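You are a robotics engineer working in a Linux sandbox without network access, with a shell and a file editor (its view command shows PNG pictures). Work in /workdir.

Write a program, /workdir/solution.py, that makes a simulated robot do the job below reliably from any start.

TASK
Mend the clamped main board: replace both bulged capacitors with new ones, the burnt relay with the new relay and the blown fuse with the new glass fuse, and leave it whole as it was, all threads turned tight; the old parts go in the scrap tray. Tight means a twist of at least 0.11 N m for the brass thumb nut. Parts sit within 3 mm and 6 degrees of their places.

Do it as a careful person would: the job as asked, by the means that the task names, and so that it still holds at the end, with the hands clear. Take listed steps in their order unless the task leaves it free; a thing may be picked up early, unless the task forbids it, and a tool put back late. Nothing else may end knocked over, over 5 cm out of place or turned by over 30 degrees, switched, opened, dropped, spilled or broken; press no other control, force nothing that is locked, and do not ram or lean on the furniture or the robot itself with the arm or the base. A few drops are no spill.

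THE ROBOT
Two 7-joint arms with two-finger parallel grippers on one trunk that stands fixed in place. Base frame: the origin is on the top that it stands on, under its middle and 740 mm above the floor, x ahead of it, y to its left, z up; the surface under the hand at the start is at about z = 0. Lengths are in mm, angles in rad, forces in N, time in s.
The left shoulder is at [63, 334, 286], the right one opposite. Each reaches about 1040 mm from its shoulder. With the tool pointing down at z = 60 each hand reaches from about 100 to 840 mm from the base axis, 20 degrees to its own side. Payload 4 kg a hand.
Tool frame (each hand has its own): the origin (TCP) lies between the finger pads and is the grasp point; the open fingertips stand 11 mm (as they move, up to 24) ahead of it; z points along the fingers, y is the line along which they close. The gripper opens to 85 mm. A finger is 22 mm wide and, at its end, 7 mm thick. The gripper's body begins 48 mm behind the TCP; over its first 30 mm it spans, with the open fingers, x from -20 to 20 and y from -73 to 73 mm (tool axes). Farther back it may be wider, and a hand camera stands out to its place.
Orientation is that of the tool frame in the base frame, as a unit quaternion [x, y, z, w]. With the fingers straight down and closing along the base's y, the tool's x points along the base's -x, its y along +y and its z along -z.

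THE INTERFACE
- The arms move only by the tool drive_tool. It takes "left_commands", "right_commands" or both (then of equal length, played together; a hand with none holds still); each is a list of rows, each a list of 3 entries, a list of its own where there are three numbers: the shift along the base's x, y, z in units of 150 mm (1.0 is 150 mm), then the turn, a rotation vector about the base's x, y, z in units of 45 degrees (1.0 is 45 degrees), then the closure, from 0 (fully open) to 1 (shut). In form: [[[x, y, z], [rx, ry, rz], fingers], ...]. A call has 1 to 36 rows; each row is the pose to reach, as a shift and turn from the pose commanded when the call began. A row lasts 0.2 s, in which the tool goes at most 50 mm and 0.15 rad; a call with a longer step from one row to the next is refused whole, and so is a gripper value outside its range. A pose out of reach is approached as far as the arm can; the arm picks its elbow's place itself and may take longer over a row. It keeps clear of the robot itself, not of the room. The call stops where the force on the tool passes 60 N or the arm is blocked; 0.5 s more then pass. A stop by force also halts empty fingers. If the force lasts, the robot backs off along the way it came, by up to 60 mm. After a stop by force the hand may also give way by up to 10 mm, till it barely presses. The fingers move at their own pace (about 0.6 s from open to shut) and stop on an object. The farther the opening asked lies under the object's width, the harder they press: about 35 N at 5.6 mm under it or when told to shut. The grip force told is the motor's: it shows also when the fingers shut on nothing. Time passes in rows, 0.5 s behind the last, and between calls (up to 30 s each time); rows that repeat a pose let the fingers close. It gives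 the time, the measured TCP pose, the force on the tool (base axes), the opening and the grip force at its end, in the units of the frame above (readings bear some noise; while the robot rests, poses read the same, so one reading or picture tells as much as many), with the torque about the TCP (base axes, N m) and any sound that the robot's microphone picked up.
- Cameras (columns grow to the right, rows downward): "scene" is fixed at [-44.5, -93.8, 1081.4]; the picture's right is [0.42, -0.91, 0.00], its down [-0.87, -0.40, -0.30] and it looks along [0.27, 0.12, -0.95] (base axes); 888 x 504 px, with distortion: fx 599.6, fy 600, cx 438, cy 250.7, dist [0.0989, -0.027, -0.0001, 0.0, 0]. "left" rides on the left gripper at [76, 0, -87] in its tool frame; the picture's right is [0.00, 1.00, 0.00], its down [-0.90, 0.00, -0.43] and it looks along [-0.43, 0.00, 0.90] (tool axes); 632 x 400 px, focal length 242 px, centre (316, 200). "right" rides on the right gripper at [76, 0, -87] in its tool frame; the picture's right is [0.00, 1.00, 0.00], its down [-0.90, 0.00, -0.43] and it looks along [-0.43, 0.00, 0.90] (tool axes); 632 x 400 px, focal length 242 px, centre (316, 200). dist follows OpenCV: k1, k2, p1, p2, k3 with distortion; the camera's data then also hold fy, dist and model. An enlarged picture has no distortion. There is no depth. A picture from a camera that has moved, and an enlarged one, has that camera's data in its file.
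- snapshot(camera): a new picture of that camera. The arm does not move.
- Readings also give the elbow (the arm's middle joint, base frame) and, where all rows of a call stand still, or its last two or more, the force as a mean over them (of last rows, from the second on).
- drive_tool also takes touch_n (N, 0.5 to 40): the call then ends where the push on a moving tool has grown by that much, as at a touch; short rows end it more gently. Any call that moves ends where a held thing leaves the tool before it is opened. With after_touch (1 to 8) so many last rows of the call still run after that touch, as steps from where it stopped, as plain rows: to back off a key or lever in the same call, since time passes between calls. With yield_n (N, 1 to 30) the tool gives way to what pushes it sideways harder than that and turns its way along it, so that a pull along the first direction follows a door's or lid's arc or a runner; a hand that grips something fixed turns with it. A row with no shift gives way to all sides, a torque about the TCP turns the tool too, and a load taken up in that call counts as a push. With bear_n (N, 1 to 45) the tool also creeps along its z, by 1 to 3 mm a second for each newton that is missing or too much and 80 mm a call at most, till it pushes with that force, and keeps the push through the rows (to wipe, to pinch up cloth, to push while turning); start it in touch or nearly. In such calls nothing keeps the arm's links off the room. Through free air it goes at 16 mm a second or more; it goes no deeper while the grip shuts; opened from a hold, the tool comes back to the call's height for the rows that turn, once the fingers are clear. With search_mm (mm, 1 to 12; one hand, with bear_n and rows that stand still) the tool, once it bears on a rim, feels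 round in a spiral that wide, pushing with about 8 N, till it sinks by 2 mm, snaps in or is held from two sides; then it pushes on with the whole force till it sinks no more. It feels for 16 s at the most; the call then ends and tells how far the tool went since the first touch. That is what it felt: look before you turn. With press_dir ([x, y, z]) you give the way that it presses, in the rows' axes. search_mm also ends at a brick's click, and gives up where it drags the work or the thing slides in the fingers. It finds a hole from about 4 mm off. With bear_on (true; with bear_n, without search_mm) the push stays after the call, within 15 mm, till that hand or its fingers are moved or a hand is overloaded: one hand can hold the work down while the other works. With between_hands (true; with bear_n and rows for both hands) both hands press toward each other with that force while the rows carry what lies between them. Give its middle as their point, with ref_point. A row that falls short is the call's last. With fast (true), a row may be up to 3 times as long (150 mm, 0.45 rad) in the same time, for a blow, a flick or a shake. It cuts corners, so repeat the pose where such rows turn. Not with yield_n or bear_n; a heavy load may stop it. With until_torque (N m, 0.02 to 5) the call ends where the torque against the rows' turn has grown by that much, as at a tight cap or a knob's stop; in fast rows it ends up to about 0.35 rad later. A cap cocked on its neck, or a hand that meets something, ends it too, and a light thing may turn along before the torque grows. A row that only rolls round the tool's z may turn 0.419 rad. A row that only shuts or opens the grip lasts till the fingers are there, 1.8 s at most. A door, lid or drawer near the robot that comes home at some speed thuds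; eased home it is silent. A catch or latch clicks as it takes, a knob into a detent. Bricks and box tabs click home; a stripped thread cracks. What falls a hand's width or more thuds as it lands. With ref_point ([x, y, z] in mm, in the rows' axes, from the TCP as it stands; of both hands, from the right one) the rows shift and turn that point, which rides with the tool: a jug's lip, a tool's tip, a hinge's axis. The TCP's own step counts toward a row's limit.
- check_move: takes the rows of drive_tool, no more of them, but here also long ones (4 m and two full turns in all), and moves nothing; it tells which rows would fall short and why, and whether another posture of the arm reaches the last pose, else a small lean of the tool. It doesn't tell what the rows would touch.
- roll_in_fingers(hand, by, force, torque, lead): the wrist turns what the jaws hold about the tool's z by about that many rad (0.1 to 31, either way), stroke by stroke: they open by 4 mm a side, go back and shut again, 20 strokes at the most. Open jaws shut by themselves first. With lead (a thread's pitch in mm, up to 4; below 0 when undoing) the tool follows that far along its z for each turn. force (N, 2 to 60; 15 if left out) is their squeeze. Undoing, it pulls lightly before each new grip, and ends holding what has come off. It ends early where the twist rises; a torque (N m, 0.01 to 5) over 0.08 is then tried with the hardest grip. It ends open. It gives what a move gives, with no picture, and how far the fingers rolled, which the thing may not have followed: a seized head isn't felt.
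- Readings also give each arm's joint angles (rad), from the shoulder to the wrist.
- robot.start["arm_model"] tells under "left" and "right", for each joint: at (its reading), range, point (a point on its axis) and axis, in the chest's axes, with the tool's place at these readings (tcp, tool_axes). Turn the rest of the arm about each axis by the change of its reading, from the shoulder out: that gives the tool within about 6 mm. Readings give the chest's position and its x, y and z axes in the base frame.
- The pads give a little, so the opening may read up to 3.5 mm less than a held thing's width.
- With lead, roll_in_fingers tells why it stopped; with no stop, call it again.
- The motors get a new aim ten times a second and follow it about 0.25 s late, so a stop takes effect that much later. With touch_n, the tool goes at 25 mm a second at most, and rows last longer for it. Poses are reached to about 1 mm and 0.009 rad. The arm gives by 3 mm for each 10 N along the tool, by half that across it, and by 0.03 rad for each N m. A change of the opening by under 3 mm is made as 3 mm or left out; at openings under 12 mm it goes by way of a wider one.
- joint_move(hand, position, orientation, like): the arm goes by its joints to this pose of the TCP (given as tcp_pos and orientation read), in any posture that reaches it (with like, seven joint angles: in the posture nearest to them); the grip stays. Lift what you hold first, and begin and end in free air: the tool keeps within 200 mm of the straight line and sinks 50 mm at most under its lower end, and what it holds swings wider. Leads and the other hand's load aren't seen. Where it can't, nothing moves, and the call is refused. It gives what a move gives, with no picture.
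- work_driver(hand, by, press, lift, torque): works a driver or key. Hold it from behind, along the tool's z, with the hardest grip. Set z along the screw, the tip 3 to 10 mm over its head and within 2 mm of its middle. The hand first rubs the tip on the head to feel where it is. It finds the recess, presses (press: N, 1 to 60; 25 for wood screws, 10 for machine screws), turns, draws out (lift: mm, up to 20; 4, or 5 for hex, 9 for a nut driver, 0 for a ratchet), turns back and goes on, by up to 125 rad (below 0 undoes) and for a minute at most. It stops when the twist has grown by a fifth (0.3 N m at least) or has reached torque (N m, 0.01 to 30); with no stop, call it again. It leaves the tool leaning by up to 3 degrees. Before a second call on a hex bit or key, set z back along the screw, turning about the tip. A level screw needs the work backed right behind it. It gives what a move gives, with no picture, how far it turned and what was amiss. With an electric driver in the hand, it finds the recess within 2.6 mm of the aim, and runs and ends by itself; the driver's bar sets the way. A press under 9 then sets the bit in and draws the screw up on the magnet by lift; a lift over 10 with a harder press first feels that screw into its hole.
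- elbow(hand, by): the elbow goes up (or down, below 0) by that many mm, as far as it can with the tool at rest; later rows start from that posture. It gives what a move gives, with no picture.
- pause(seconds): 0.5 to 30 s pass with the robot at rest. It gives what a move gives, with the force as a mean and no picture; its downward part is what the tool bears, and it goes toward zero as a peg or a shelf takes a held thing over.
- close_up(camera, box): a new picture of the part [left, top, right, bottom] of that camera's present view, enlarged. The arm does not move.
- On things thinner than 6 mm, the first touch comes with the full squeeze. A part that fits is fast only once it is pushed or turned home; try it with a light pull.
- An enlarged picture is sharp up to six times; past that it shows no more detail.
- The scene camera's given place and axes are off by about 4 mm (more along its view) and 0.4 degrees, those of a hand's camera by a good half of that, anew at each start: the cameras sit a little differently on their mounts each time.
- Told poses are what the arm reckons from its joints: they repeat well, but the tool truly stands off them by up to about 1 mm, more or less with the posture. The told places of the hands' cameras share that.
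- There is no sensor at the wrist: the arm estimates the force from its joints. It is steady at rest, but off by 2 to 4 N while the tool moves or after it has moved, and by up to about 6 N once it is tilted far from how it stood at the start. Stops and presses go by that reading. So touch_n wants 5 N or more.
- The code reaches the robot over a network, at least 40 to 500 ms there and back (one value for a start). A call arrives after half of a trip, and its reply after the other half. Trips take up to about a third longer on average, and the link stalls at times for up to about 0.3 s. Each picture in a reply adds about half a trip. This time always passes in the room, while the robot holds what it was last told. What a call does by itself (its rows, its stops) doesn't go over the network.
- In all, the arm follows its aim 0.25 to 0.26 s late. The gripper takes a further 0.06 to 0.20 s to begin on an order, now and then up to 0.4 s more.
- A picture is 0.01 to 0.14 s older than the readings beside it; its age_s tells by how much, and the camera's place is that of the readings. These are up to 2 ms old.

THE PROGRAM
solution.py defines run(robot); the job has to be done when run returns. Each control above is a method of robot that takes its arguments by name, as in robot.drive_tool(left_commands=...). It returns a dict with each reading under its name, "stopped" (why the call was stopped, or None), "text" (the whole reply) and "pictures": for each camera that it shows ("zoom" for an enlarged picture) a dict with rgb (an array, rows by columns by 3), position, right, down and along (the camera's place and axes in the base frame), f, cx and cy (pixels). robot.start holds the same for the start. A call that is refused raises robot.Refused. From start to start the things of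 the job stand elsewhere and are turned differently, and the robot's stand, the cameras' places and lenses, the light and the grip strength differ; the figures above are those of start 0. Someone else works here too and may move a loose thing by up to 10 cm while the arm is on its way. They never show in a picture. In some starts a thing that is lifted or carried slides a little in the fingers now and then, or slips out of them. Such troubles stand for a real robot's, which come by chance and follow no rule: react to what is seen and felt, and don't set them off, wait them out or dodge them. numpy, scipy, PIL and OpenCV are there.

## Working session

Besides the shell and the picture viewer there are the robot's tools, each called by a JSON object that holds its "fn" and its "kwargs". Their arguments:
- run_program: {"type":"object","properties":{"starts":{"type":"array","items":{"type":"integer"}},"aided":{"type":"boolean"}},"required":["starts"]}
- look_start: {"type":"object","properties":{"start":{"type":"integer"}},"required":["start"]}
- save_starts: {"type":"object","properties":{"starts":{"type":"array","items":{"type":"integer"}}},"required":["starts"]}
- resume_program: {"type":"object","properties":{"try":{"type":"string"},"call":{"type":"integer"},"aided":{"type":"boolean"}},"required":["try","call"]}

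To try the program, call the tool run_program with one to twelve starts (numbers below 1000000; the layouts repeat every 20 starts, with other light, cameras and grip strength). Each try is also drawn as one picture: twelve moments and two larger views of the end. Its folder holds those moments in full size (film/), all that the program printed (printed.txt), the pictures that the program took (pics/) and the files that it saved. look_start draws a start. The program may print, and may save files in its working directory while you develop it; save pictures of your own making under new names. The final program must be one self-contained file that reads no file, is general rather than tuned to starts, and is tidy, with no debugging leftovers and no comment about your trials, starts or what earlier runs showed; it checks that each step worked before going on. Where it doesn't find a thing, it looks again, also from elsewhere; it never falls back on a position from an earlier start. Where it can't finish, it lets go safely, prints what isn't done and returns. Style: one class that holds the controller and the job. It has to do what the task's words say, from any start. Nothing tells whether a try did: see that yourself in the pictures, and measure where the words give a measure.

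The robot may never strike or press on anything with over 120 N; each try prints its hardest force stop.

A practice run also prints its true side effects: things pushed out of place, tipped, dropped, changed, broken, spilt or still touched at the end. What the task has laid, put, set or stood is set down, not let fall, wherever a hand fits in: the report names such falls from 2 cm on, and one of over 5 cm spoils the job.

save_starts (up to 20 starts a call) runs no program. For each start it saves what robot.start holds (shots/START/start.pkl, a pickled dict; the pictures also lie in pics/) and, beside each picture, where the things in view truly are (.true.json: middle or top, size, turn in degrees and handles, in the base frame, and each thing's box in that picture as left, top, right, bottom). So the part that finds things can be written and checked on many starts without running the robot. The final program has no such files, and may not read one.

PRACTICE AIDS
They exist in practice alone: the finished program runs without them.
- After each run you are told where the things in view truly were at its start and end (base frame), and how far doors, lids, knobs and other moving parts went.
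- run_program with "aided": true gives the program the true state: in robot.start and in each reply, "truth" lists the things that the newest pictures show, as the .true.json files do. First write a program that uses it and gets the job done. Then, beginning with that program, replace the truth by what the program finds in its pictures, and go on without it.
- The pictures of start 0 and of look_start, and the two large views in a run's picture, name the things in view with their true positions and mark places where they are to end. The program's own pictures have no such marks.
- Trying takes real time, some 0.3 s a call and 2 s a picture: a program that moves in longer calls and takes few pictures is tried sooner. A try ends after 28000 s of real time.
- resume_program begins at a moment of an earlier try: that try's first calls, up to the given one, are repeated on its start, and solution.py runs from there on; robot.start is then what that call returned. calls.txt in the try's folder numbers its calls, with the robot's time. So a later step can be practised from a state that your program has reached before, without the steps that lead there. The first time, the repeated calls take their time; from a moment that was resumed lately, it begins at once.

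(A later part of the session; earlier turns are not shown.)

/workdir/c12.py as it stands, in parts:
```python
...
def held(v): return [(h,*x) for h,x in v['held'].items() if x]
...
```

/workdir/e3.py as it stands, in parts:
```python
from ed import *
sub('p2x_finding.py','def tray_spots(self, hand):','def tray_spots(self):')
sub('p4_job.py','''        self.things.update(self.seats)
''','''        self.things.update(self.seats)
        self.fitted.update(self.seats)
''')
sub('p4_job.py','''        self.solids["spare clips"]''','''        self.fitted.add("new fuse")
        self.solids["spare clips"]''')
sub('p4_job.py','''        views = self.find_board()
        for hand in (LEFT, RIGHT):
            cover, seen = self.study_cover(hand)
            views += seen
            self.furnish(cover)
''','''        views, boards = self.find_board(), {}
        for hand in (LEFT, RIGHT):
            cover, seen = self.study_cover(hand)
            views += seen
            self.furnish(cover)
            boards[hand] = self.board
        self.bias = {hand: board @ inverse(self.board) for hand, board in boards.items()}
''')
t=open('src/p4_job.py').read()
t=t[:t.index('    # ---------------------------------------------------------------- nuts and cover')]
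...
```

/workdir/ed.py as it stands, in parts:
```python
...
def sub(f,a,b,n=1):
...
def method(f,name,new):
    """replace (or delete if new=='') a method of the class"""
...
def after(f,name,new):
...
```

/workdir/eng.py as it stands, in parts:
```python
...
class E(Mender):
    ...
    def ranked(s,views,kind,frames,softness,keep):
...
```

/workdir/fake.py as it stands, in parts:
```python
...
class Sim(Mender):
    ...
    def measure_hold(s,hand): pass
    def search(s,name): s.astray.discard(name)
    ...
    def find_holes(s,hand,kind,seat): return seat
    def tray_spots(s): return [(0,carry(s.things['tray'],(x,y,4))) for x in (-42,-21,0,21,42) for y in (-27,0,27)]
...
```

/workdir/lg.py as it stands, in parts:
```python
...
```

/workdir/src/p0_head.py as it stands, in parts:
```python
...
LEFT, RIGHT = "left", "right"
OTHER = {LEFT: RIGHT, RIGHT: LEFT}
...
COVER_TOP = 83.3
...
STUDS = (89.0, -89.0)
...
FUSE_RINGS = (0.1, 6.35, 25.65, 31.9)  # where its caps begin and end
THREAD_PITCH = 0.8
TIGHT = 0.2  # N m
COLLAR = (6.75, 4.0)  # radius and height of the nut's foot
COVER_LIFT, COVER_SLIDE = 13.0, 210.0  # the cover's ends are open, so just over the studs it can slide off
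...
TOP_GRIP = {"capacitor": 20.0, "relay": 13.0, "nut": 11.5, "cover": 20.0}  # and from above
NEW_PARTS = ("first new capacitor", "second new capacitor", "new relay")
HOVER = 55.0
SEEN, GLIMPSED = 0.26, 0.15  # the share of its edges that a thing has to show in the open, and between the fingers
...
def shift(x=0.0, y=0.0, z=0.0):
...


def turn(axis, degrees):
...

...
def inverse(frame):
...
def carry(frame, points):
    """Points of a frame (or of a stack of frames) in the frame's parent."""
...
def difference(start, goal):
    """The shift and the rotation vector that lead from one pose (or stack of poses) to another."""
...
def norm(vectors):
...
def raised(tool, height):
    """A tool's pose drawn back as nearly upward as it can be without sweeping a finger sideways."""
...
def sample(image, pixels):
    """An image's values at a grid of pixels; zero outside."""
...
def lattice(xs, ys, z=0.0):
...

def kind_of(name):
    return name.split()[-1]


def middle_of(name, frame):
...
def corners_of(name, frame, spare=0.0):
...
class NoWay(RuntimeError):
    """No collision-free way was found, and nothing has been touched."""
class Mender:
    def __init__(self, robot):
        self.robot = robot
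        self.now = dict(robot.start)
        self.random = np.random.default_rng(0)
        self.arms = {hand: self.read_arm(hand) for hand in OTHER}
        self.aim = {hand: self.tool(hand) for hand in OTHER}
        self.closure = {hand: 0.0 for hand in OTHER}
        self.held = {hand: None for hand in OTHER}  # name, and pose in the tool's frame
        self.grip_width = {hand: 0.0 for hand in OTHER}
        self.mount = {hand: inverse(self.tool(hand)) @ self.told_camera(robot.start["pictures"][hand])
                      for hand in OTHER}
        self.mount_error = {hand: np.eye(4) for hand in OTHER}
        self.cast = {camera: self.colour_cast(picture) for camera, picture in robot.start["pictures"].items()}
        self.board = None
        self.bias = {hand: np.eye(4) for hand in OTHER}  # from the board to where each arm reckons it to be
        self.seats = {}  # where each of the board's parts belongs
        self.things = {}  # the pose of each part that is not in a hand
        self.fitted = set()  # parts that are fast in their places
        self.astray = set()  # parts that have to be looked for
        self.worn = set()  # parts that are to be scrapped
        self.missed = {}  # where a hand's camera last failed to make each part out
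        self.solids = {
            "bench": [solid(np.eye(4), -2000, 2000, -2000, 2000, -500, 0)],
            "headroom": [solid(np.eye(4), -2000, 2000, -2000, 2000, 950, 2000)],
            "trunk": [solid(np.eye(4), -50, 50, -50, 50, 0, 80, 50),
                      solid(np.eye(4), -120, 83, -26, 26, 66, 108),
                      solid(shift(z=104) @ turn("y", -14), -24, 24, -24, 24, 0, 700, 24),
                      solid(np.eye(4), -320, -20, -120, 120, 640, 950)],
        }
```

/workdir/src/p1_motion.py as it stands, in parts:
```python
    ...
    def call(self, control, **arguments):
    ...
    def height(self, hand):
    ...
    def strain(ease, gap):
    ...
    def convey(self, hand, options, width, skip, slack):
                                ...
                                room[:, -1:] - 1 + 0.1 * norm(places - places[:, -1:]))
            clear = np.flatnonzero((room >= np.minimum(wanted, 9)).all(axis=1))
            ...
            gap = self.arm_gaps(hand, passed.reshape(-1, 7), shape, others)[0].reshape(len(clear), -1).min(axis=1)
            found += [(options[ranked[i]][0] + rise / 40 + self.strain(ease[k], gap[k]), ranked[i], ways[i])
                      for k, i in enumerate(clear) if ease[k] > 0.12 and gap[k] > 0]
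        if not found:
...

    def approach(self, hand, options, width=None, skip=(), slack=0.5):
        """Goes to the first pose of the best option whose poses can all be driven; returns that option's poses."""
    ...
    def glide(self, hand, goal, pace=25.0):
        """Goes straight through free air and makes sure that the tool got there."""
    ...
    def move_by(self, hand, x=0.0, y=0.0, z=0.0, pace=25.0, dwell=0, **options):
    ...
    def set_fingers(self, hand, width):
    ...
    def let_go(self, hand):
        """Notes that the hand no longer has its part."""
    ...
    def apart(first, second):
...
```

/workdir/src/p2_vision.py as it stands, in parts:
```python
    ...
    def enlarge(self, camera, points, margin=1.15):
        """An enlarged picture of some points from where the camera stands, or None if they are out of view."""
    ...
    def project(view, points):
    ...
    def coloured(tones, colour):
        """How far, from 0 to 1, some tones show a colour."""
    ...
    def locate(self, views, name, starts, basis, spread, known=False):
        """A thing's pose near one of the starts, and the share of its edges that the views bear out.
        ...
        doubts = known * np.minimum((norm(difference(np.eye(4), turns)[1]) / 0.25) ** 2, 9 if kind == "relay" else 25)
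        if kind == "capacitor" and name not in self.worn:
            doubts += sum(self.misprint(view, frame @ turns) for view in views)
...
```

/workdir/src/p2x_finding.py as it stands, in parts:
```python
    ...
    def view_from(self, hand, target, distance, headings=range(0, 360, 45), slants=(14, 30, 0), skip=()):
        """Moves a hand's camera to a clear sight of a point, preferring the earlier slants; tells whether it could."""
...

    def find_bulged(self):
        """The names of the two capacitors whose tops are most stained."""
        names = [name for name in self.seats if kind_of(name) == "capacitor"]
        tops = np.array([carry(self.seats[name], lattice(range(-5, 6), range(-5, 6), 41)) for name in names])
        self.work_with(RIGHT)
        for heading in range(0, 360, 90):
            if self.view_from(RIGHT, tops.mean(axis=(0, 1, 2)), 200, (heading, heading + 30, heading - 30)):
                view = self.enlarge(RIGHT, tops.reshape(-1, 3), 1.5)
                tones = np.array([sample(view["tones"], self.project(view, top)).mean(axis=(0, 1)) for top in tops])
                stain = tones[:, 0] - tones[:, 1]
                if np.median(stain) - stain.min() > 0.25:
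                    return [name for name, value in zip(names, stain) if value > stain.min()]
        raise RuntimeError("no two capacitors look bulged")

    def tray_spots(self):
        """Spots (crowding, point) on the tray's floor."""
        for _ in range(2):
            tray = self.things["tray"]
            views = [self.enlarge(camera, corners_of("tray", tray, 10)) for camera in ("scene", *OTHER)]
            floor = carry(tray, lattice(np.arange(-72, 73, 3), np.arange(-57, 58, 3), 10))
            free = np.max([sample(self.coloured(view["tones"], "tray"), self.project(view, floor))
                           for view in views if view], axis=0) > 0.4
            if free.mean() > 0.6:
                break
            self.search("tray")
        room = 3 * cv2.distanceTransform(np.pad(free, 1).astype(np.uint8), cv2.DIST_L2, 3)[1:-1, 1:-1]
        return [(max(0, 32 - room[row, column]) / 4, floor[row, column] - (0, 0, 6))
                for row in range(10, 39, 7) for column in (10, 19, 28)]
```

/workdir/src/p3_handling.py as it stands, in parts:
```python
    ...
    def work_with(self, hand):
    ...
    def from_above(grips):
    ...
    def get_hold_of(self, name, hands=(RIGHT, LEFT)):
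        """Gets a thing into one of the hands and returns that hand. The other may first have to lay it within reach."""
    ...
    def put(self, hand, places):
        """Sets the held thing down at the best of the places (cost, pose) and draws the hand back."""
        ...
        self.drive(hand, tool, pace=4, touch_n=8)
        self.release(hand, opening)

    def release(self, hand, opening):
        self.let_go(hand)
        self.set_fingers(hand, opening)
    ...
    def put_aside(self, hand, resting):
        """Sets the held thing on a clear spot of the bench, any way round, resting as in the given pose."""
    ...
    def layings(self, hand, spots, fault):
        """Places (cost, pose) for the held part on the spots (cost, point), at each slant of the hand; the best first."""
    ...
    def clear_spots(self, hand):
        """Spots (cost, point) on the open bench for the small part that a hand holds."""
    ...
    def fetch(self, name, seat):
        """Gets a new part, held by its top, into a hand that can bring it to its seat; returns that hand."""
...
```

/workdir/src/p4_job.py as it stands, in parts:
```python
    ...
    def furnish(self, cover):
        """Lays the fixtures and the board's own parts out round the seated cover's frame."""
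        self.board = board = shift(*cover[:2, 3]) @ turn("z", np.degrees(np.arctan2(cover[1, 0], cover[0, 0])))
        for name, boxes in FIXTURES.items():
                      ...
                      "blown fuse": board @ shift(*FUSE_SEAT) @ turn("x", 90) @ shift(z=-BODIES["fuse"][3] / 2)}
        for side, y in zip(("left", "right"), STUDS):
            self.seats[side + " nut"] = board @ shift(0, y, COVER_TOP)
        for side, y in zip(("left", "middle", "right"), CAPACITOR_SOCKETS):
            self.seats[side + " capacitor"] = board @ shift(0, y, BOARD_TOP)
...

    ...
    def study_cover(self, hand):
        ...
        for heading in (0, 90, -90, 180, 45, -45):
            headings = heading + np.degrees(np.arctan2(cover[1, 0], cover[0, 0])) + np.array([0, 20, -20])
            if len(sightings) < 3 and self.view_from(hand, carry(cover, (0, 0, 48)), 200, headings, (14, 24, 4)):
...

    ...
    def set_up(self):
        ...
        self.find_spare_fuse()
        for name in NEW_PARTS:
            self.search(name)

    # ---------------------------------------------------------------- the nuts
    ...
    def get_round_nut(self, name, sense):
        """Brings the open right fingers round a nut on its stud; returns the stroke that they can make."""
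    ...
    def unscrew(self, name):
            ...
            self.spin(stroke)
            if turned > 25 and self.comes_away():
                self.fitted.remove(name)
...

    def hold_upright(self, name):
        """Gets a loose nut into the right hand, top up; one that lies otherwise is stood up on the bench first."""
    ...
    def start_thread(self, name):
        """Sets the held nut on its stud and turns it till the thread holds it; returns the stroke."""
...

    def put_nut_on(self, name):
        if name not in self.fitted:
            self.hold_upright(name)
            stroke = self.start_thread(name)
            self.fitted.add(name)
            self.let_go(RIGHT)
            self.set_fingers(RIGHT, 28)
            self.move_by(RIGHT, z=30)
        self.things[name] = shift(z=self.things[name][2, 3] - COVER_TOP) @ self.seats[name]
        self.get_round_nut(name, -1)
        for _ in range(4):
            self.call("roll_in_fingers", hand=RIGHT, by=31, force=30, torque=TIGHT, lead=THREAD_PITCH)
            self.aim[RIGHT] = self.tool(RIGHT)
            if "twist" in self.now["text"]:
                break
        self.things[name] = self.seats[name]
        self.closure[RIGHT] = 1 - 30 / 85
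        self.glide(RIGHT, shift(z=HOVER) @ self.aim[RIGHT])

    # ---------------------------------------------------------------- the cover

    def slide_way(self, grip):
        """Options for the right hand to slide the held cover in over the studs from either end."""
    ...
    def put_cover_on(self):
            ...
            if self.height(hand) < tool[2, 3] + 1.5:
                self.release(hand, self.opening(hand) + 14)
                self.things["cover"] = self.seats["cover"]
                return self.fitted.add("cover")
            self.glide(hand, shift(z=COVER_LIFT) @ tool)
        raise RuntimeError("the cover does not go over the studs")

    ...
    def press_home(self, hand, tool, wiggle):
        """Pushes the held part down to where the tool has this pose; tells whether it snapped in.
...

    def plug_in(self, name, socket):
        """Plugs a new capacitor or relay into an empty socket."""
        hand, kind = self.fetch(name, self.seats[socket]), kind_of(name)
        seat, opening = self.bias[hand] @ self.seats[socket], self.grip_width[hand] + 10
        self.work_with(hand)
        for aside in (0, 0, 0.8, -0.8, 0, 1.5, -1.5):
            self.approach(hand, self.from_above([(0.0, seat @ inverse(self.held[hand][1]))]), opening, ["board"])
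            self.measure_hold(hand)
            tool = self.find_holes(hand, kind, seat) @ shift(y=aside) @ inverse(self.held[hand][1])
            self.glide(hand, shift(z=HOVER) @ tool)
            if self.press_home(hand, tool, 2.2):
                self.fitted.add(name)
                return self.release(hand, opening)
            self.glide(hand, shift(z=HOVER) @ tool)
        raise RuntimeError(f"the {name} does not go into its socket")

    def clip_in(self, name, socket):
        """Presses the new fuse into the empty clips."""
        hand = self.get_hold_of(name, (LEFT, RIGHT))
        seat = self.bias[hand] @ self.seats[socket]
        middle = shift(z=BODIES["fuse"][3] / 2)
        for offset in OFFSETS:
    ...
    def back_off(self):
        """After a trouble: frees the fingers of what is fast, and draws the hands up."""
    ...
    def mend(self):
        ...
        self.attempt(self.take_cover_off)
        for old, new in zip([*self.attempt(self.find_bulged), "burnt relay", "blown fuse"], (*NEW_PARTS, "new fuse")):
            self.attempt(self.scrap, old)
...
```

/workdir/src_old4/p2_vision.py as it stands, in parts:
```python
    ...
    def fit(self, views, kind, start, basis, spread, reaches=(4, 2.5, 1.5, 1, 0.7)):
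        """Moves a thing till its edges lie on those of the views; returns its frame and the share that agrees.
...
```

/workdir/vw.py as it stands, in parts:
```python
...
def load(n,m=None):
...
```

```bash
cd /workdir && ls runs | tr '\n' ' '; echo; ls runs/016_start301 | grep -v '^v[0-9]' | grep -v state_ | tr '\n' ' '; echo; grep -h "TROUBLE" runs/016*/log.txt | sed 's/^\[[^]]*\] //' | cut -c1-110 | sort | uniq -c | sort -rn | head -40; python3 lg.py 016_start301 700 800 'put_nut_on|roll' | head -20; grep -A12 -m1 'roll_in' runs/016_start301/calls.txt | cut -c1-200 | head -20
```

```text
002_start0 004_start0 005_start0 006_start0 007_start0 008_start0 009_start0 010_start0 010_start20 010_start40 011_start102 011_start106 011_start107 011_start109 011_start113 011_start116 012_start2 013_start200 013_start202 013_start209 014_start201 014_start205 014_start208 014_start217 015_start220 015_start221 015_start222 015_start226 016_start300 016_start301 016_start302 016_start303 016_start304 016_start305 016_start306 016_start307 016_start308 016_start309 016_start310 016_start311 017_start321 
calls.txt film film.png log.txt pics printed.txt solution.py 
     17 TROUBLE NoWay('the right hand has no free way') plug_in/approach
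     11 TROUBLE RuntimeError('the first new capacitor does not go into its socket') plug_in
      8 TROUBLE NoWay('the left hand has no free way') plug_in/approach
      6 TROUBLE RuntimeError('the right hand closed to 31.9 mm on the new relay') plug_in/fetch/get_hold_of/pick_up/ta
      6 TROUBLE RuntimeError('no hand gets the first new capacitor by its top') plug_in/fetch
      6 TROUBLE RuntimeError('no hand can get at the new relay') plug_in/fetch/get_hold_of
      6 TROUBLE RuntimeError('no hand can get at the first new capacitor') plug_in/fetch/get_hold_of
      5 TROUBLE RuntimeError('the hands find no place to pass the first new capacitor') plug_in/fetch/hand_over/meet
      3 TROUBLE RuntimeError('the second new capacitor does not go into its socket') plug_in
      1 TROUBLE RuntimeError('the tray is nowhere to be seen') scrap/tray_spots/search/search
      1 TROUBLE RuntimeError('the right nut slipped out of the right hand') take_nut_off/put_aside/put/approach/travel
      1 TROUBLE RuntimeError('the new relay does not go into its socket') plug_in
      1 TROUBLE RuntimeError('the left hand was held up: None') plug_in/glide
      1 TROUBLE RuntimeError('the left arm was held up: stopped (left hand): the arm was blocked; the commanded pose i
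      1 TROUBLE RuntimeError('the hands find no place to pass the second new capacitor') plug_in/fetch/hand_over/meet
      1 TROUBLE RuntimeError('the first new capacitor slipped out of the right hand') plug_in/fetch/pick_up/take/glide
      1 TROUBLE RuntimeError('the first new capacitor is no longer where it was') plug_in/fetch/pick_up/take/reach_for
714 t1384 STEP put_nut_on left nut
729 t1413 d r 2 start_thread/put_nut_on [289.1 219.2 118.7] F [1.1 1.9 -2.4] Tz 0.2 op 18.9
730 t1415 d r 7 start_thread/put_nut_on [288.6 218.7 115.] F [0.2 -0.7 2.1] Tz 0.24 op 18.9
734 t1424 d r 1 set_fingers/put_nut_on [289.7 218.2 115.] F [1.8 1.3 -2.] Tz 0.28 op 27.6
735 t1425 d r 2 put_nut_on [289.6 218.8 144.6] F [0.3 0.9 -2.2] Tz 0.11 op 27.6
740 t1449 d r 7 get_round_nut/put_nut_on [289.1 219.4 113.9] F [1.3 1.4 -3.1] Tz 0.2 op 30.4
741 t1514 r r 0 put_nut_on [289.8 219. 112.4] F [2.3 0.5 -1.6] Tz 0.21 op 28.3 fingers rolled: 17.977 strokes: 6
742 t1594 r r 0 put_nut_on [289.9 219. 110.7] F [0.5 1.7 -2.2] Tz 0.3 op 28.3 STOP the twist at the wrist rose to the torque asked for fingers rolled: 15.324 strokes: 7
743 t1595 d r 3 put_nut_on [290. 219. 165.7] F [2. 1.8 -2.5] Tz 0.1 op 31.3
743 t1595 STEP put_nut_on right nut
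757 t1624 d r 2 start_thread/put_nut_on [292.8 41.2 117.7] F [1.2 1.4 -0.9] Tz 0.26 op 18.4
758 t1626 d r 7 start_thread/put_nut_on [291.8 41.3 114.9] F [-0.1 -0.1 3.2] Tz 0.28 op 18.4
762 t1635 d r 1 set_fingers/put_nut_on [290.8 43.4 114.5] F [1.8 1.9 -1.1] Tz 0.26 op 28.3
763 t1636 d r 2 put_nut_on [291.3 44.4 144.3] F [1.5 2.4 -2.] Tz 0.16 op 28.3
769 t1662 d r 6 get_round_nut/put_nut_on [289.2 41.6 114.2] F [0.5 1.5 -0.9] Tz 0.29 op 31.3
770 t1726 r r 0 put_nut_on [290.8 40.4 111.8] F [1.2 1.8 -1.7] Tz 0.15 op 28.8 fingers rolled: 17.977 strokes: 6
771 t1787 r r 0 put_nut_on [290. 40.8 111.2] F [1.2 1.2 -0.3] Tz 0.14 op 28.8 fingers rolled: 14.486 strokes: 6
772 t1811 r r 0 put_nut_on [289.9 40.9 110.8] F [0.4 1.5 -1.8] Tz 0.19 op 28.3 STOP the twist at the wrist rose to the torque asked for fingers rolled: 0.733 strokes: 2
773 t1812 d r 3 put_nut_on [289.6 40.2 166.6] F [1.2 1.8 -2.2] Tz 0.26 op 28.8
741 1514.3 s roll_in_fingers
742 1594.1 s roll_in_fingers
743 1595.4 s drive_tool
744 1596.5 s drive_tool
745 1600.6 s joint_move
746 1601.9 s joint_move
747 1602.1 s close_up
748 1603.8 s drive_tool
749 1605.0 s drive_tool
750 1606.7 s drive_tool
751 1608.0 s drive_tool
752 1609.5 s drive_tool
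753 1610.6 s drive_tool
```

```bash
cd /workdir && python3 -c "
import pickle,numpy as np
d=pickle.load(open('runs/016_start301/state_743.pkl','rb')); print([k for k in d['now']])
"; grep -n "tray" runs/016_start307/log.txt | sed 's/  */ /g' | cut -c1-170 | head -40; grep -c tray_spots/ runs/016*/log.txt; grep -h "FOUND tray" runs/016*/log.txt | sed 's/  */ /g' | cut -c1-90
```

```text
['stopped', 'text', 't', 'left_tcp_pos', 'left_orientation', 'left_wrist_force', 'left_wrist_torque', 'left_opening', 'left_gripper_force', 'left_joint angles', 'left_elbow', 'right_tcp_pos', 'right_orientation', 'right_wrist_force', 'right_wrist_torque', 'right_opening', 'right_gripper_force', 'right_joint angles', 'right_elbow', 'chest position', 'chest axes', 'arm_model', '1.92 times; it has an f, cx and cy of its own', '2.32 times; it has an f, cx and cy of its own', 'taken', '1.41 times; it has an f, cx and cy of its own', '1.40 times; it has an f, cx and cy of its own', '1.38 times; it has an f, cx and cy of its own', '2.44 times; it has an f, cx and cy of its own', '2.05 times; it has an f, cx and cy of its own', '4.76 times; it has an f, cx and cy of its own', '4.55 times; it has an f, cx and cy of its own', '4.75 times; it has an f, cx and cy of its own', '3.77 times; it has an f, cx and cy of its own', '4.86 times; it has an f, cx and cy of its own', '4.48 times; it has an f, cx and cy of its own', 'left_mean force', 'right_mean force', "right joints allow a turn about the tool's z of", '4.24 times; it has an f, cx and cy of its own', '4.30 times; it has an f, cx and cy of its own', '1.00 times; it has an f, cx and cy of its own', "left joints allow a turn about the tool's z of", 'heard', '3.63 times; it has an f, cx and cy of its own', '5.32 times; it has an f, cx and cy of its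 own', '3.13 times; it has an f, cx and cy of its own', '2.46 times; it has an f, cx and cy of its own', '5.31 times; it has an f, cx and cy of its own', '3.05 times; it has an f, cx and cy of its own', '1.58 times; it has an f, cx and cy of its own', '3.76 times; it has an f, cx and cy of its own', '3.25 times; it has an f, cx and cy of its own', '3.24 times; it has an f, cx and cy of its own', '4.42 times; it has an f, cx and cy of its own', '3.65 times; it has an f, cx and cy of its own', '3.60 times; it has an f, cx and cy of its own', '5.96 times; it has an f, cx and cy of its own', '5.97 times; it has an f, cx and cy of its own', '6.02 times; it has an f, cx and cy of its own', '3.64 times; it has an f, cx and cy of its own', '3.67 times; it has an f, cx and cy of its own', '3.57 times; it has an f, cx and cy of its own', '3.59 times; it has an f, cx and cy of its own', '3.70 times; it has an f, cx and cy of its own', '3.74 times; it has an f, cx and cy of its own', '3.72 times; it has an f, cx and cy of its own', '3.51 times; it has an f, cx and cy of its own', '4.08 times; it has an f, cx and cy of its own', '3.27 times; it has an f, cx and cy of its own', '4.44 times; it has an f, cx and cy of its own', '3.78 times; it has an f, cx and cy of its own', '4.88 times; it has an f, cx and cy of its own', '5.00 times; it has an f, cx and cy of its own', '4.49 times; it has an f, cx and cy of its own', '4.58 times; it has an f, cx and cy of its own', '5.63 times; it has an f, cx and cy of its own', '4.65 times; it has an f, cx and cy of its own', '4.94 times; it has an f, cx and cy of its own', '2.88 times; it has an f, cx and cy of its own', '1.01 times; it has an f, cx and cy of its own', '4.16 times; it has an f, cx and cy of its own', '4.17 times; it has an f, cx and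 cy of its own', 'fingers rolled', 'strokes']
29:[27 t=86 r=129] best tray 1 [413.95 433.11 11.12] 0.81
30:[27 t=86 r=129] FOUND tray [420.03 429.41 14. ] z [ 0. -0. 1.] x [ 1. -0. -0.]
237:[209 t=543 r=819] pic v053_tray_spots_left_capacitor
238:[210 t=543 r=821] pic v054_tray_spots_left_capacitor
258:[229 t=583 r=886] TROUBLE RuntimeError('the tray is nowhere to be seen') scrap/tray_spots/search/search
259:[230 t=583 r=889] pic v064_tray_spots_left_capacitor
260:[231 t=583 r=891] pic v065_tray_spots_left_capacitor
427:[366 t=881 r=1427] pic v096_tray_spots_right_capacitor
428:[367 t=881 r=1429] pic v097_tray_spots_right_capacitor
537:[457 t=1047 r=1705] pic v114_tray_spots_burnt_relay
538:[458 t=1047 r=1707] pic v115_tray_spots_burnt_relay
760:[644 t=1355 r=2215] pic v148_tray_spots_blown_fuse
761:[645 t=1355 r=2217] pic v149_tray_spots_blown_fuse
runs/016_start300/log.txt:0
runs/016_start301/log.txt:0
runs/016_start302/log.txt:0
runs/016_start303/log.txt:0
runs/016_start304/log.txt:0
runs/016_start305/log.txt:0
runs/016_start306/log.txt:0
runs/016_start307/log.txt:1
runs/016_start308/log.txt:0
runs/016_start309/log.txt:0
runs/016_start310/log.txt:0
runs/016_start311/log.txt:0
[28 t=75 r=118] FOUND tray [369.58 280.76 14. ] z [0. 0. 1.] x [ 1. 0. -0.]
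[28 t=91 r=144] FOUND tray [419.02 381.16 13.99] z [0. 0. 1.] x [ 1. -0. -0.]
[201 t=515 r=775] FOUND tray [418.88 380.49 13.99] z [ 0. -0. 1.] x [ 1. -0. -0.]
[28 t=78 r=123] FOUND tray [318.51 330.47 13.99] z [ 0. -0. 1.] x [ 1. -0. -0.]
[27 t=87 r=131] FOUND tray [369.9 329.09 13.99] z [-0. -0. 1.] x [ 1. -0. 0.]
[201 t=490 r=726] FOUND tray [369.91 329.71 13.98] z [0. 0. 1.] x [ 1. -0. -0.]
[28 t=72 r=116] FOUND tray [369. 280.49 14. ] z [-0. 0. 1.] x [ 1. -0. 0.]
[27 t=74 r=116] FOUND tray [418.25 279.58 14.01] z [0. 0. 1.] x [ 1. -0. -0.]
[26 t=73 r=115] FOUND tray [419.1 330.65 13.99] z [ 0. -0. 1.] x [ 1. 0.01 -0. ]
[204 t=479 r=732] FOUND tray [417.46 330.26 14.02] z [ 0. -0. 1.] x [ 1. 0. -0.]
[27 t=86 r=129] FOUND tray [420.03 429.41 14. ] z [ 0. -0. 1.] x [ 1. -0. -0.]
[28 t=64 r=108] FOUND tray [368.03 279.35 14.01] z [-0. 0. 1.] x [1. 0. 0.]
[51 t=89 r=172] FOUND tray [319.02 280.71 14. ] z [0. 0. 1.] x [ 1. 0.01 -0. ]
[28 t=65 r=105] FOUND tray [369.81 279.22 14.01] z [0. 0. 1.] x [ 1. 0. -0.]
[206 t=476 r=730] FOUND tray [369.64 279.36 14. ] z [-0. -0. 1.] x [1. 0. 0.]
[27 t=87 r=130] FOUND tray [369.64 328.31 13.99] z [-0. 0. 1.] x [1. 0. 0.]
```

```bash
cd /workdir && cp -r src src_old7 && cat > /tmp/e1.py <<'EOF'
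from ed import *
J='src/p4_job.py'; F='src/p2x_finding.py'; H='src/p3_handling.py'; P='src/p0_head.py'; M='src/p1_motion.py'
sub(P,'''NEW_PARTS = ("first new capacitor", "second new capacitor", "new relay")
''','''NUTS = ("left nut", "right nut")
REPLACEMENTS = {"first bulged capacitor": "first new capacitor", "second bulged capacitor": "second new capacitor",
                "burnt relay": "new relay", "blown fuse": "new fuse"}
''')
sub(P,'''THREAD_PITCH = 0.8
''','''THREAD_PITCH = 0.8
THREAD_LENGTH = 25.0  # rad: a nut needs more than this to come off its stud, or to get down to the cover
''')
sub(P,'''        self.worn = set()  # parts that are to be scrapped
''','''        self.wound = dict.fromkeys(NUTS, 0.0)  # how far each nut has been screwed on again
''')
sub('src/p2_vision.py','name not in self.worn','name not in REPLACEMENTS')
sub(J,'''        for name in NEW_PARTS:
            self.search(name)
''','''        for name in REPLACEMENTS.values():
            if name not in self.things:
                self.search(name)
''')
sub(J,'''        for side, y in zip(("left", "right"), STUDS):
            self.seats[side + " nut"] = board @ shift(0, y, COVER_TOP)
''','''        for nut, y in zip(NUTS, STUDS):
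            self.seats[nut] = board @ shift(0, y, COVER_TOP)
''')
sub(J,'turned > 25 and','turned > THREAD_LENGTH and')
method(J,'put_nut_on','''    def put_nut_on(self, name):
        if name not in self.fitted:
            self.hold_upright(name)
            self.wound[name] = self.start_thread(name)
            self.fitted.add(name)
            self.let_go(RIGHT)
            self.set_fingers(RIGHT, 28)
            self.move_by(RIGHT, z=30)
        rest_of_thread = max(0, 1.5 * THREAD_LENGTH - self.wound[name]) * THREAD_PITCH / (2 * np.pi)
        self.things[name] = shift(z=rest_of_thread) @ self.seats[name]
        self.get_round_nut(name, -1)
        for _ in range(4):
            reply = self.call("roll_in_fingers", hand=RIGHT, by=31, force=30, torque=TIGHT, lead=THREAD_PITCH)
            self.wound[name] += reply.get("fingers rolled", 0)
            if reply["stopped"]:
                break
        self.aim[RIGHT], self.closure[RIGHT] = self.tool(RIGHT), 1 - 30 / 85
        self.glide(RIGHT, shift(z=HOVER) @ self.aim[RIGHT])
        if "torque asked for" not in (reply["stopped"] or "") or self.wound[name] < THREAD_LENGTH:
            raise RuntimeError(f"the {name} is not tight on the cover")
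        self.things[name] = self.seats[name]
''')
method(J,'plug_in','''    def plug_in(self, name, socket):
        """Plugs a new capacitor or relay into an empty socket."""
        hand, kind = self.fetch(name, self.seats[socket]), kind_of(name)
        seat, opening = self.bias[hand] @ self.seats[socket], self.grip_width[hand] + 10
        self.work_with(hand)
        for aside in (0, 0, 0.8, -0.8, 0, 1.5, -1.5):
            options = self.from_above([(0.0, seat @ inverse(self.held[hand][1]))])
            planned = self.approach(hand, options, opening, ["board"])[1]
            self.measure_hold(hand)
            tool = self.find_holes(hand, kind, seat) @ shift(y=aside) @ inverse(self.held[hand][1])
            if self.apart(tool, planned) > 20:
                raise RuntimeError(f"the {name} sits otherwise in the fingers than it did")
            self.glide(hand, shift(z=HOVER) @ tool)
            if self.press_home(hand, tool, 2.2):
                self.fitted.add(name)
                self.release(hand, opening)
                self.things[name] = self.seats[socket]
                return
            self.glide(hand, shift(z=HOVER) @ tool)
        raise RuntimeError(f"the {name} does not go into its socket")
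''')
after(J,'clip_in','''    def fit(self, name, socket):
        """Puts a new part in an old one's place. A capacitor that then shows the wrong side is pulled and turned."""
        kind = kind_of(name)
        if name not in self.things or self.apart(self.things[name], self.seats[socket]) > 0:
            (self.clip_in if kind == "fuse" else self.plug_in)(name, socket)
        if kind == "capacitor" and not self.shows_stripe(name):
            self.things[name] = self.seats[socket] @ turn("z", 180)
            self.get_hold_of(name)
            raise RuntimeError(f"the {name} was in the wrong way round")
''')
sub(J,'''                self.fitted.add(name)
                return self.release(hand, 15)
''','''                self.fitted.add(name)
                return self.release(hand, 15, self.seats[socket])
''')
sub(J,'''                self.release(hand, opening)
                self.things[name] = self.seats[socket]
                return
''','''                return self.release(hand, opening, self.seats[socket])
''')
sub(J,'''                self.release(hand, self.opening(hand) + 14)
                self.things["cover"] = self.seats["cover"]
                return self.fitted.add("cover")
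''','''                self.fitted.add("cover")
                return self.release(hand, self.opening(hand) + 14, self.seats["cover"])
''')
method(H,'release','''    def release(self, hand, opening, seat=None):
        name = self.let_go(hand)
        if seat is not None:
            self.things[name] = seat
        self.set_fingers(hand, opening)
        self.glide(hand, raised(self.tool(hand), HOVER))
''')
method(J,'attempt','''    def set_down(self, hand):
        """Lays what a hand holds on the open bench or, if there is no way there, on what is under it."""
        if self.held[hand]:
            name = self.held[hand][0]
            try:
                if name in (*NUTS, "cover"):
                    self.put_aside(hand, self.seats[name])
                else:
                    self.lay_on(hand, self.clear_spots(hand))
            except NoWay:
                self.move_by(hand, z=-self.height(hand), pace=10, touch_n=8)
                self.release(hand, self.grip_width[hand] + 12)

    def attempt(self, step, *arguments):
        """Does a step of the job and tells whether it could. After a trouble it goes on from how things then are."""
        for tried in range(6):
            try:
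                if tried:
                    self.back_off()
                step(*arguments)
                return True
            except (RuntimeError, ValueError, self.robot.Refused) as error:
                print(f"Trouble: {error}.")
        return False
''')
method(J,'mend','''    def steps(self):
        """The job's steps in their order: what each does, its method and that method's arguments."""
        yield "find the board, the tray and the new parts", self.set_up
        for nut in NUTS:
            yield f"take the {nut} off", self.take_nut_off, nut
        yield "take the cover off", self.take_cover_off
        yield "find the bulged capacitors", self.find_bulged
        for old, new in REPLACEMENTS.items():
            yield f"put the {old} in the scrap tray", self.scrap, old
            yield f"fit the {new}", self.fit, new, old
        yield "put the cover on", self.put_cover_on
        for nut in NUTS:
            yield f"screw the {nut} tight", self.put_nut_on, nut

    def mend(self):
        to_do = list(self.steps())
        try:
            while to_do and self.attempt(*to_do[0][1:]):
                to_do.pop(0)
        finally:
            for hand, step in product(OTHER, (self.set_down, self.rest)):
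                self.attempt(step, hand)
            print(f"Not done: {'; '.join(step[0] for step in to_do)}." if to_do else "The board is mended.")


def run(robot):
    Mender(robot).mend()
''')
method(H,'scrap','''    def lay_on(self, hand, spots):
        """Lays the held part as flat as may be on one of the spots (cost, point)."""
        name = self.held[hand][0]
        self.put(hand, self.layings(hand, spots, lambda frame: middle_of(name, frame)[2] / 4))

    def scrap(self, name):
        """Pulls a worn part out and lays it in the tray."""
        hand = self.get_hold_of(name, (LEFT, RIGHT))
        self.lay_on(hand, self.tray_spots(hand))
''')
method(F,'find_bulged','''    def find_bulged(self):
        """Names the two capacitors whose tops are most stained as the bulged ones."""
        names = [name for name in self.seats if kind_of(name) == "capacitor"]
        tops = np.array([carry(self.seats[name], lattice(range(-5, 6), range(-5, 6), 41)) for name in names])
        self.work_with(RIGHT)
        for heading in range(0, 360, 90):
            if self.view_from(RIGHT, tops.mean(axis=(0, 1, 2)), 200, (heading, heading + 30, heading - 30)):
                view = self.enlarge(RIGHT, tops.reshape(-1, 3), 1.5)
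                tones = np.array([sample(view["tones"], self.project(view, top)).mean(axis=(0, 1)) for top in tops])
                stain = tones[:, 0] - tones[:, 1]
                if np.median(stain) - stain.min() > 0.25:
                    del names[stain.argmin()]
                    for name, bulged in zip(names, REPLACEMENTS):
                        self.seats[bulged], self.things[bulged] = self.seats.pop(name), self.things.pop(name)
                        self.fitted ^= {name, bulged}
                    return
        raise RuntimeError("no two capacitors look bulged")

    def shows_stripe(self, name):
        """Tells whether a plugged capacitor has its stripe on the side where its frame has it."""
        frame = self.things[name]
        headings = heading_of(frame) + np.array([0, 25, -25, 50, -50])
        for hand in sorted(OTHER, key=self.height):
            self.work_with(hand)
            if self.view_from(hand, middle_of(name, frame), 170, headings, (42, 30), [name]):
                view = self.enlarge(hand, corners_of(name, frame, 8))
                seen = self.locate([view], name, [frame], shift(*middle_of(name, frame)), (1, 1, 0.5, 0.5, 0.5, 5))[0]
                return seen[:3, 0] @ frame[:3, 0] > 0
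        raise RuntimeError(f"no camera gets a sight of the {name}")
''')
method(F,'tray_spots','''    def tray_spots(self, hand):
        """Brings a hand over the tray and checks on that; returns spots (crowding, point) on its floor."""
        self.work_with(hand)
        for _ in range(3):
            tray = self.things["tray"]
            if not self.view_from(hand, middle_of("tray", tray), 230, slants=(14, 26), skip=["tray"]):
                break
            view = self.enlarge(hand, corners_of("tray", tray, 10))
            tray, share = self.locate([view], "tray", [tray], shift(*middle_of("tray", tray)), (6, 6, 0.02, 0.02, 0.02, 4))
            floor = carry(tray, lattice(np.arange(-72, 73, 3), np.arange(-57, 58, 3), 10))
            free = sample(self.coloured(view["tones"], "tray"), self.project(view, floor)) > 0.4
            if share > SEEN and free.mean() > 0.5:
                self.things["tray"] = tray
                room = 3 * cv2.distanceTransform(np.pad(free, 1).astype(np.uint8), cv2.DIST_L2, 3)[1:-1, 1:-1]
                return [(max(0, 32 - room[row, column]) / 4, floor[row, column] - (0, 0, 6))
                        for row in range(10, 39, 7) for column in (10, 19, 28)]
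            self.search("tray")
        raise NoWay(f"the {hand} hand does not get to the tray")
''')
sub(P,'''def kind_of(name):''','''def heading_of(frame):
    return np.degrees(np.arctan2(frame[1, 0], frame[0, 0]))


def kind_of(name):''')
sub(J,'turn("z", np.degrees(np.arctan2(cover[1, 0], cover[0, 0])))','turn("z", heading_of(cover))')
sub(J,'heading + np.degrees(np.arctan2(cover[1, 0], cover[0, 0]))','heading + heading_of(cover)')
sub(M,'''            found += [(options[ranked[i]][0] + rise / 40 + self.strain(ease[k], gap[k]), ranked[i], ways[i])
''','''            detours = rise / 40 + norm(difference(here, firsts)[1]) / 3
            found += [(options[ranked[i]][0] + detours[i] + self.strain(ease[k], gap[k]), ranked[i], ways[i])
''')
EOF
python3 /tmp/e1.py 2>&1 || PYTHONPATH=. python3 /tmp/e1.py; cat ed.py; cat fake.py; python3 -c "
import pickle
d=pickle.load(open('runs/016_start301/state_743.pkl','rb')); print(repr(d['now']['fingers rolled']))"
```

```text
Traceback (most recent call last):
  File "/tmp/e1.py", line 3, in <module>
    sub(P,'''NEW_PARTS = ("first new capacitor", "second new capacitor", "new relay")
    ~~~^^^^^^^^^^^^^^^^^^^^^^^^^^^^^^^^^^^^^^^^^^^^^^^^^^^^^^^^^^^^^^^^^^^^^^^^^^^^^^
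  File "/workdir/ed.py", line 3, in sub
    f='src/'+f; t=open(f).read()
                  ~~~~^^^
FileNotFoundError: [Errno 2] No such file or directory: 'src/src/p0_head.py'
import sys
def sub(f,a,b,n=1):
    f='src/'+f; t=open(f).read()
    assert t.count(a)>=1,(f,a[:60],'missing')
    assert n==0 or t.count(a)==n,(f,a[:60],t.count(a))
    open(f,'w').write(t.replace(a,b))
import re
def method(f,name,new):
    """replace (or delete if new=='') a method of the class"""
    f='src/'+f; t=open(f).read()
    m=re.search(r'\n(    @staticmethod\n)?    def '+name+r'\(.*?(?=\n\n    (@staticmethod|def |# ---)|\n*\Z)',t,re.S)
    assert m,(f,name)
    open(f,'w').write(t[:m.start()]+('\n'+new.strip('\n') if new else '')+t[m.end()+(0 if new else 1):])
def after(f,name,new):
    f='src/'+f; t=open(f).read()
    m=re.search(r'\n(    @staticmethod\n)?    def '+name+r'\(.*?(?=\n\n    (@staticmethod|def |# ---)|\n*\Z)',t,re.S)
    assert m,(f,name)
    open(f,'w').write(t[:m.end()]+'\n\n'+new.strip('\n')+t[m.end():])
"""offline kinematic stand-in for checking the planner: fake.py layouts [seed] [-v]"""
import pickle,json,sys,time,numpy as np,traceback
from job import *
from layouts import LAYOUTS
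np.set_printoptions(precision=1,suppress=True,linewidth=200)
class Fake:
    class Refused(Exception): pass
    def __init__(f,s):
        f.start=pickle.load(open(f'shots/{s}/start.pkl','rb')); f.q={h:np.array(f.start[h+'_joint angles']) for h in OTHER}; f.op={h:85. for h in OTHER}; f.t=0; f.want=0; f.n=0
    def reply(f):
        r={'stopped':None,'text':'heard: snap twist','t':f.t}; f.n+=1
        for h in OTHER:
            T=f.m.forward(h,f.q[h][None])[0][0]
            r.update({h+'_tcp_pos':T[:3,3].tolist(),h+'_orientation':Rotation.from_matrix(T[:3,:3]).as_quat().tolist(),h+'_joint angles':f.q[h].tolist(),h+'_opening':f.op[h],h+'_wrist_force':[0,0,0]})
        return r
    def roll_in_fingers(f,**k): return f.reply()
    def joint_move(f,hand,position,orientation,like):
        f.t+=0.8+np.abs(f.q[hand]-like).max()/.35; f.q[hand]=np.array(like); return f.reply()
    def drive_tool(f,left_commands=None,right_commands=None,**kw):
        h=LEFT if left_commands else RIGHT; rows=left_commands or right_commands
        T=f.m.forward(h,f.q[h][None])[0][0]
        for d,r,c in rows:
            G=pose(T[:3,3]+np.array(d)*150,Rotation.from_rotvec(np.array(r)*np.pi/4).as_matrix()@T[:3,:3])
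            q,e=f.m.converge(h,f.q[h][None],G[None],4); f.q[h]=q[0]
            if e[0]<0.03: f.m.say('!!ease',h)
        w=85*(1-c); f.op[h]=w if w>0 else (f.op[h] if f.m.held[h] else f.want); f.t+=.2*len(rows)+.7
        return f.reply()
def lying(nm,c,top,roll=-90):
    h=BODIES[kind_of(nm)][3]
    return shift(*c)@turn('z',top)@turn('y',90)@turn('z',roll)@shift(z=-h/2+3)
class Sim(Mender):
    verbose=False; out=[]
    def say(s,*a):
        s.out.append(' '.join(map(str,a)))
        if s.verbose: print('    ',*a,flush=True)
    def close_on(s,hand,name,frame):
        s.robot.want=np.ptp(extent(name,s.pinched(name,inverse(s.tool(hand))@frame),ACROSS))-1.5; super().close_on(hand,name,frame)
        s.say(hand[0].upper()+'g%.0f'%np.degrees(np.arccos(np.clip(-s.held[hand][1][2,2],-1,1))))
    def glance(s,hand,name): return True
    def measure_hold(s,hand): pass
    def search(s,name): s.astray.discard(name)
    def sight_in_hand(s,looker,frame,name): return frame
    def find_holes(s,hand,kind,seat): return seat
    def tray_spots(s): return [(0,carry(s.things['tray'],(x,y,4))) for x in (-42,-21,0,21,42) for y in (-27,0,27)]
    def comes_away(s): return True
    def press_home(s,hand,tool,*a,**k): s.glide(hand,tool); return True
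    def put(s,hand,places):
        n=s.held[hand][0]; super().put(hand,places)
        if 'new' in n:
            F=s.things[n]; mid=middle_of(n,F)
            if abs(F[2,2])<.7:
                F=squared(n,F,UP); s.things[n]=shift(z=-lowest(n,F,False))@F
            s.say('put',(mid-s.board[:3,3])[:2].round())
    def setup(s,n,rng,moved=False):
        L=LAYOUTS[n]; s.furnish(shift(*L['c'])); B=s.board; half,length,lean=LEAFLET
        foot=shift(*L['leaf'][0])@turn('z',L['leaf'][1]+90)@shift(x=-96.5)
        s.solids["leaflet"] = [solid(foot @ turn("y", lean), -5, 8, -half - 3, half + 3, 0, length + 3),solid(foot, 0, 193, -half - 3, half + 3, 0, 4),solid(foot, 60, 193, -half - 3, half + 3, 0, 110)]
        s.things['tray']=B@shift(130,250); s.things['foam']=B@shift(38,-260); end=s.things['foam']@shift(*SPARE_FUSE)
        s.things["new fuse"] = end @ turn("x", 90) @ shift(z=-16); s.fitted.add('new fuse'); s.solids["spare clips"] = [solid(end, -7, 7, y, y + 8, -11, 4) for y in (-18, 10)]
        names=iter(NEW_PARTS)
        for k,c,yaw in sorted(L['parts']):
            nm=next(names); s.things[nm]=lying(nm,c,yaw+(188 if k=='relay' else 180))
def make(n,seed=0,cls=Sim):
    f=Fake(n); m=cls(f); f.m=m; m.out=[]; m.now.update(f.reply()); m.random=np.random.default_rng(seed); m.setup(n,m.random); return m
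def step(m,fn,*a,tries=2):
    t0=time.time(); t=m.robot.t; m.out=[]; ok=False
    for k in range(tries):
        try: fn(*a); ok=True; break
        except RuntimeError as e:
            m.say('FAIL(%s)'%e)
            if m.verbose: traceback.print_exc(limit=-3)
            m.back_off()
    if not ok: m.held={LEFT:None,RIGHT:None}
    return f"{'' if ok else 'XXX '}{' '.join(m.out)} {m.robot.t-t:.0f}/{time.time()-t0:.0f}"
def opened(n,seed=0):
    import os
    m=make(n,seed); fn=f'v/open{n}.pkl'
    if os.path.exists(fn): m.things,m.fitted,m.robot.q=pickle.load(open(fn,'rb')); m.now.update(m.robot.reply()); m.aim={h:m.tool(h) for h in OTHER}
    else:
        for nut in ('left nut','right nut'): step(m,m.take_nut_off,nut)
        step(m,m.take_cover_off); pickle.dump((m.things,m.fitted,m.robot.q),open(fn,'wb'))
    return m
def trial(n,seed=0,full=False):
    m=opened(n,seed); olds=[s+' capacitor' for s in np.random.default_rng(seed+n).permutation(['left','middle','right'])[:2]]
    for old,new in zip([*olds,'burnt relay','blown fuse'],(*NEW_PARTS,'new fuse')):
        if full: print(n,'scrap',old[:5],step(m,m.scrap,old),flush=True)
        else: m.things.pop(old); m.fitted.discard(old)
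        if new=='new fuse' and not full: break
        print(n,new[:6],(middle_of(new,m.things[new])-m.board[:3,3])[:2].round(),old[:5],step(m,m.clip_in if old=='blown fuse' else m.plug_in,new,old).replace('capacitor','cap'),flush=True)
if __name__=='__main__':
    Sim.verbose='-v' in sys.argv
    for n in eval(sys.argv[1]): trial(n,int(sys.argv[2]) if len(sys.argv)>2 else 0,'-f' in sys.argv)
15.324Traceback (most recent call last):
  File "/tmp/e1.py", line 3, in <module>
    sub(P,'''NEW_PARTS = ("first new capacitor", "second new capacitor", "new relay")
    ~~~^^^^^^^^^^^^^^^^^^^^^^^^^^^^^^^^^^^^^^^^^^^^^^^^^^^^^^^^^^^^^^^^^^^^^^^^^^^^^^
    ''','''NUTS = ("left nut", "right nut")
    ^^^^^^^^^^^^^^^^^^^^^^^^^^^^^^^^^^^^^^^
    REPLACEMENTS = {"first bulged capacitor": "first new capacitor", "second bulged capacitor": "second new capacitor",
    ^^^^^^^^^^^^^^^^^^^^^^^^^^^^^^^^^^^^^^^^^^^^^^^^^^^^^^^^^^^^^^^^^^^^^^^^^^^^^^^^^^^^^^^^^^^^^^^^^^^^^^^^^^^^^^^^^^^
                    "burnt relay": "new relay", "blown fuse": "new fuse"}
                    ^^^^^^^^^^^^^^^^^^^^^^^^^^^^^^^^^^^^^^^^^^^^^^^^^^^^^
    ''')
    ^^^^
  File "/workdir/ed.py", line 3, in sub
    f='src/'+f; t=open(f).read()
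                  ~~~~^^^
FileNotFoundError: [Errno 2] No such file or directory: 'src/src/p0_head.py'
```

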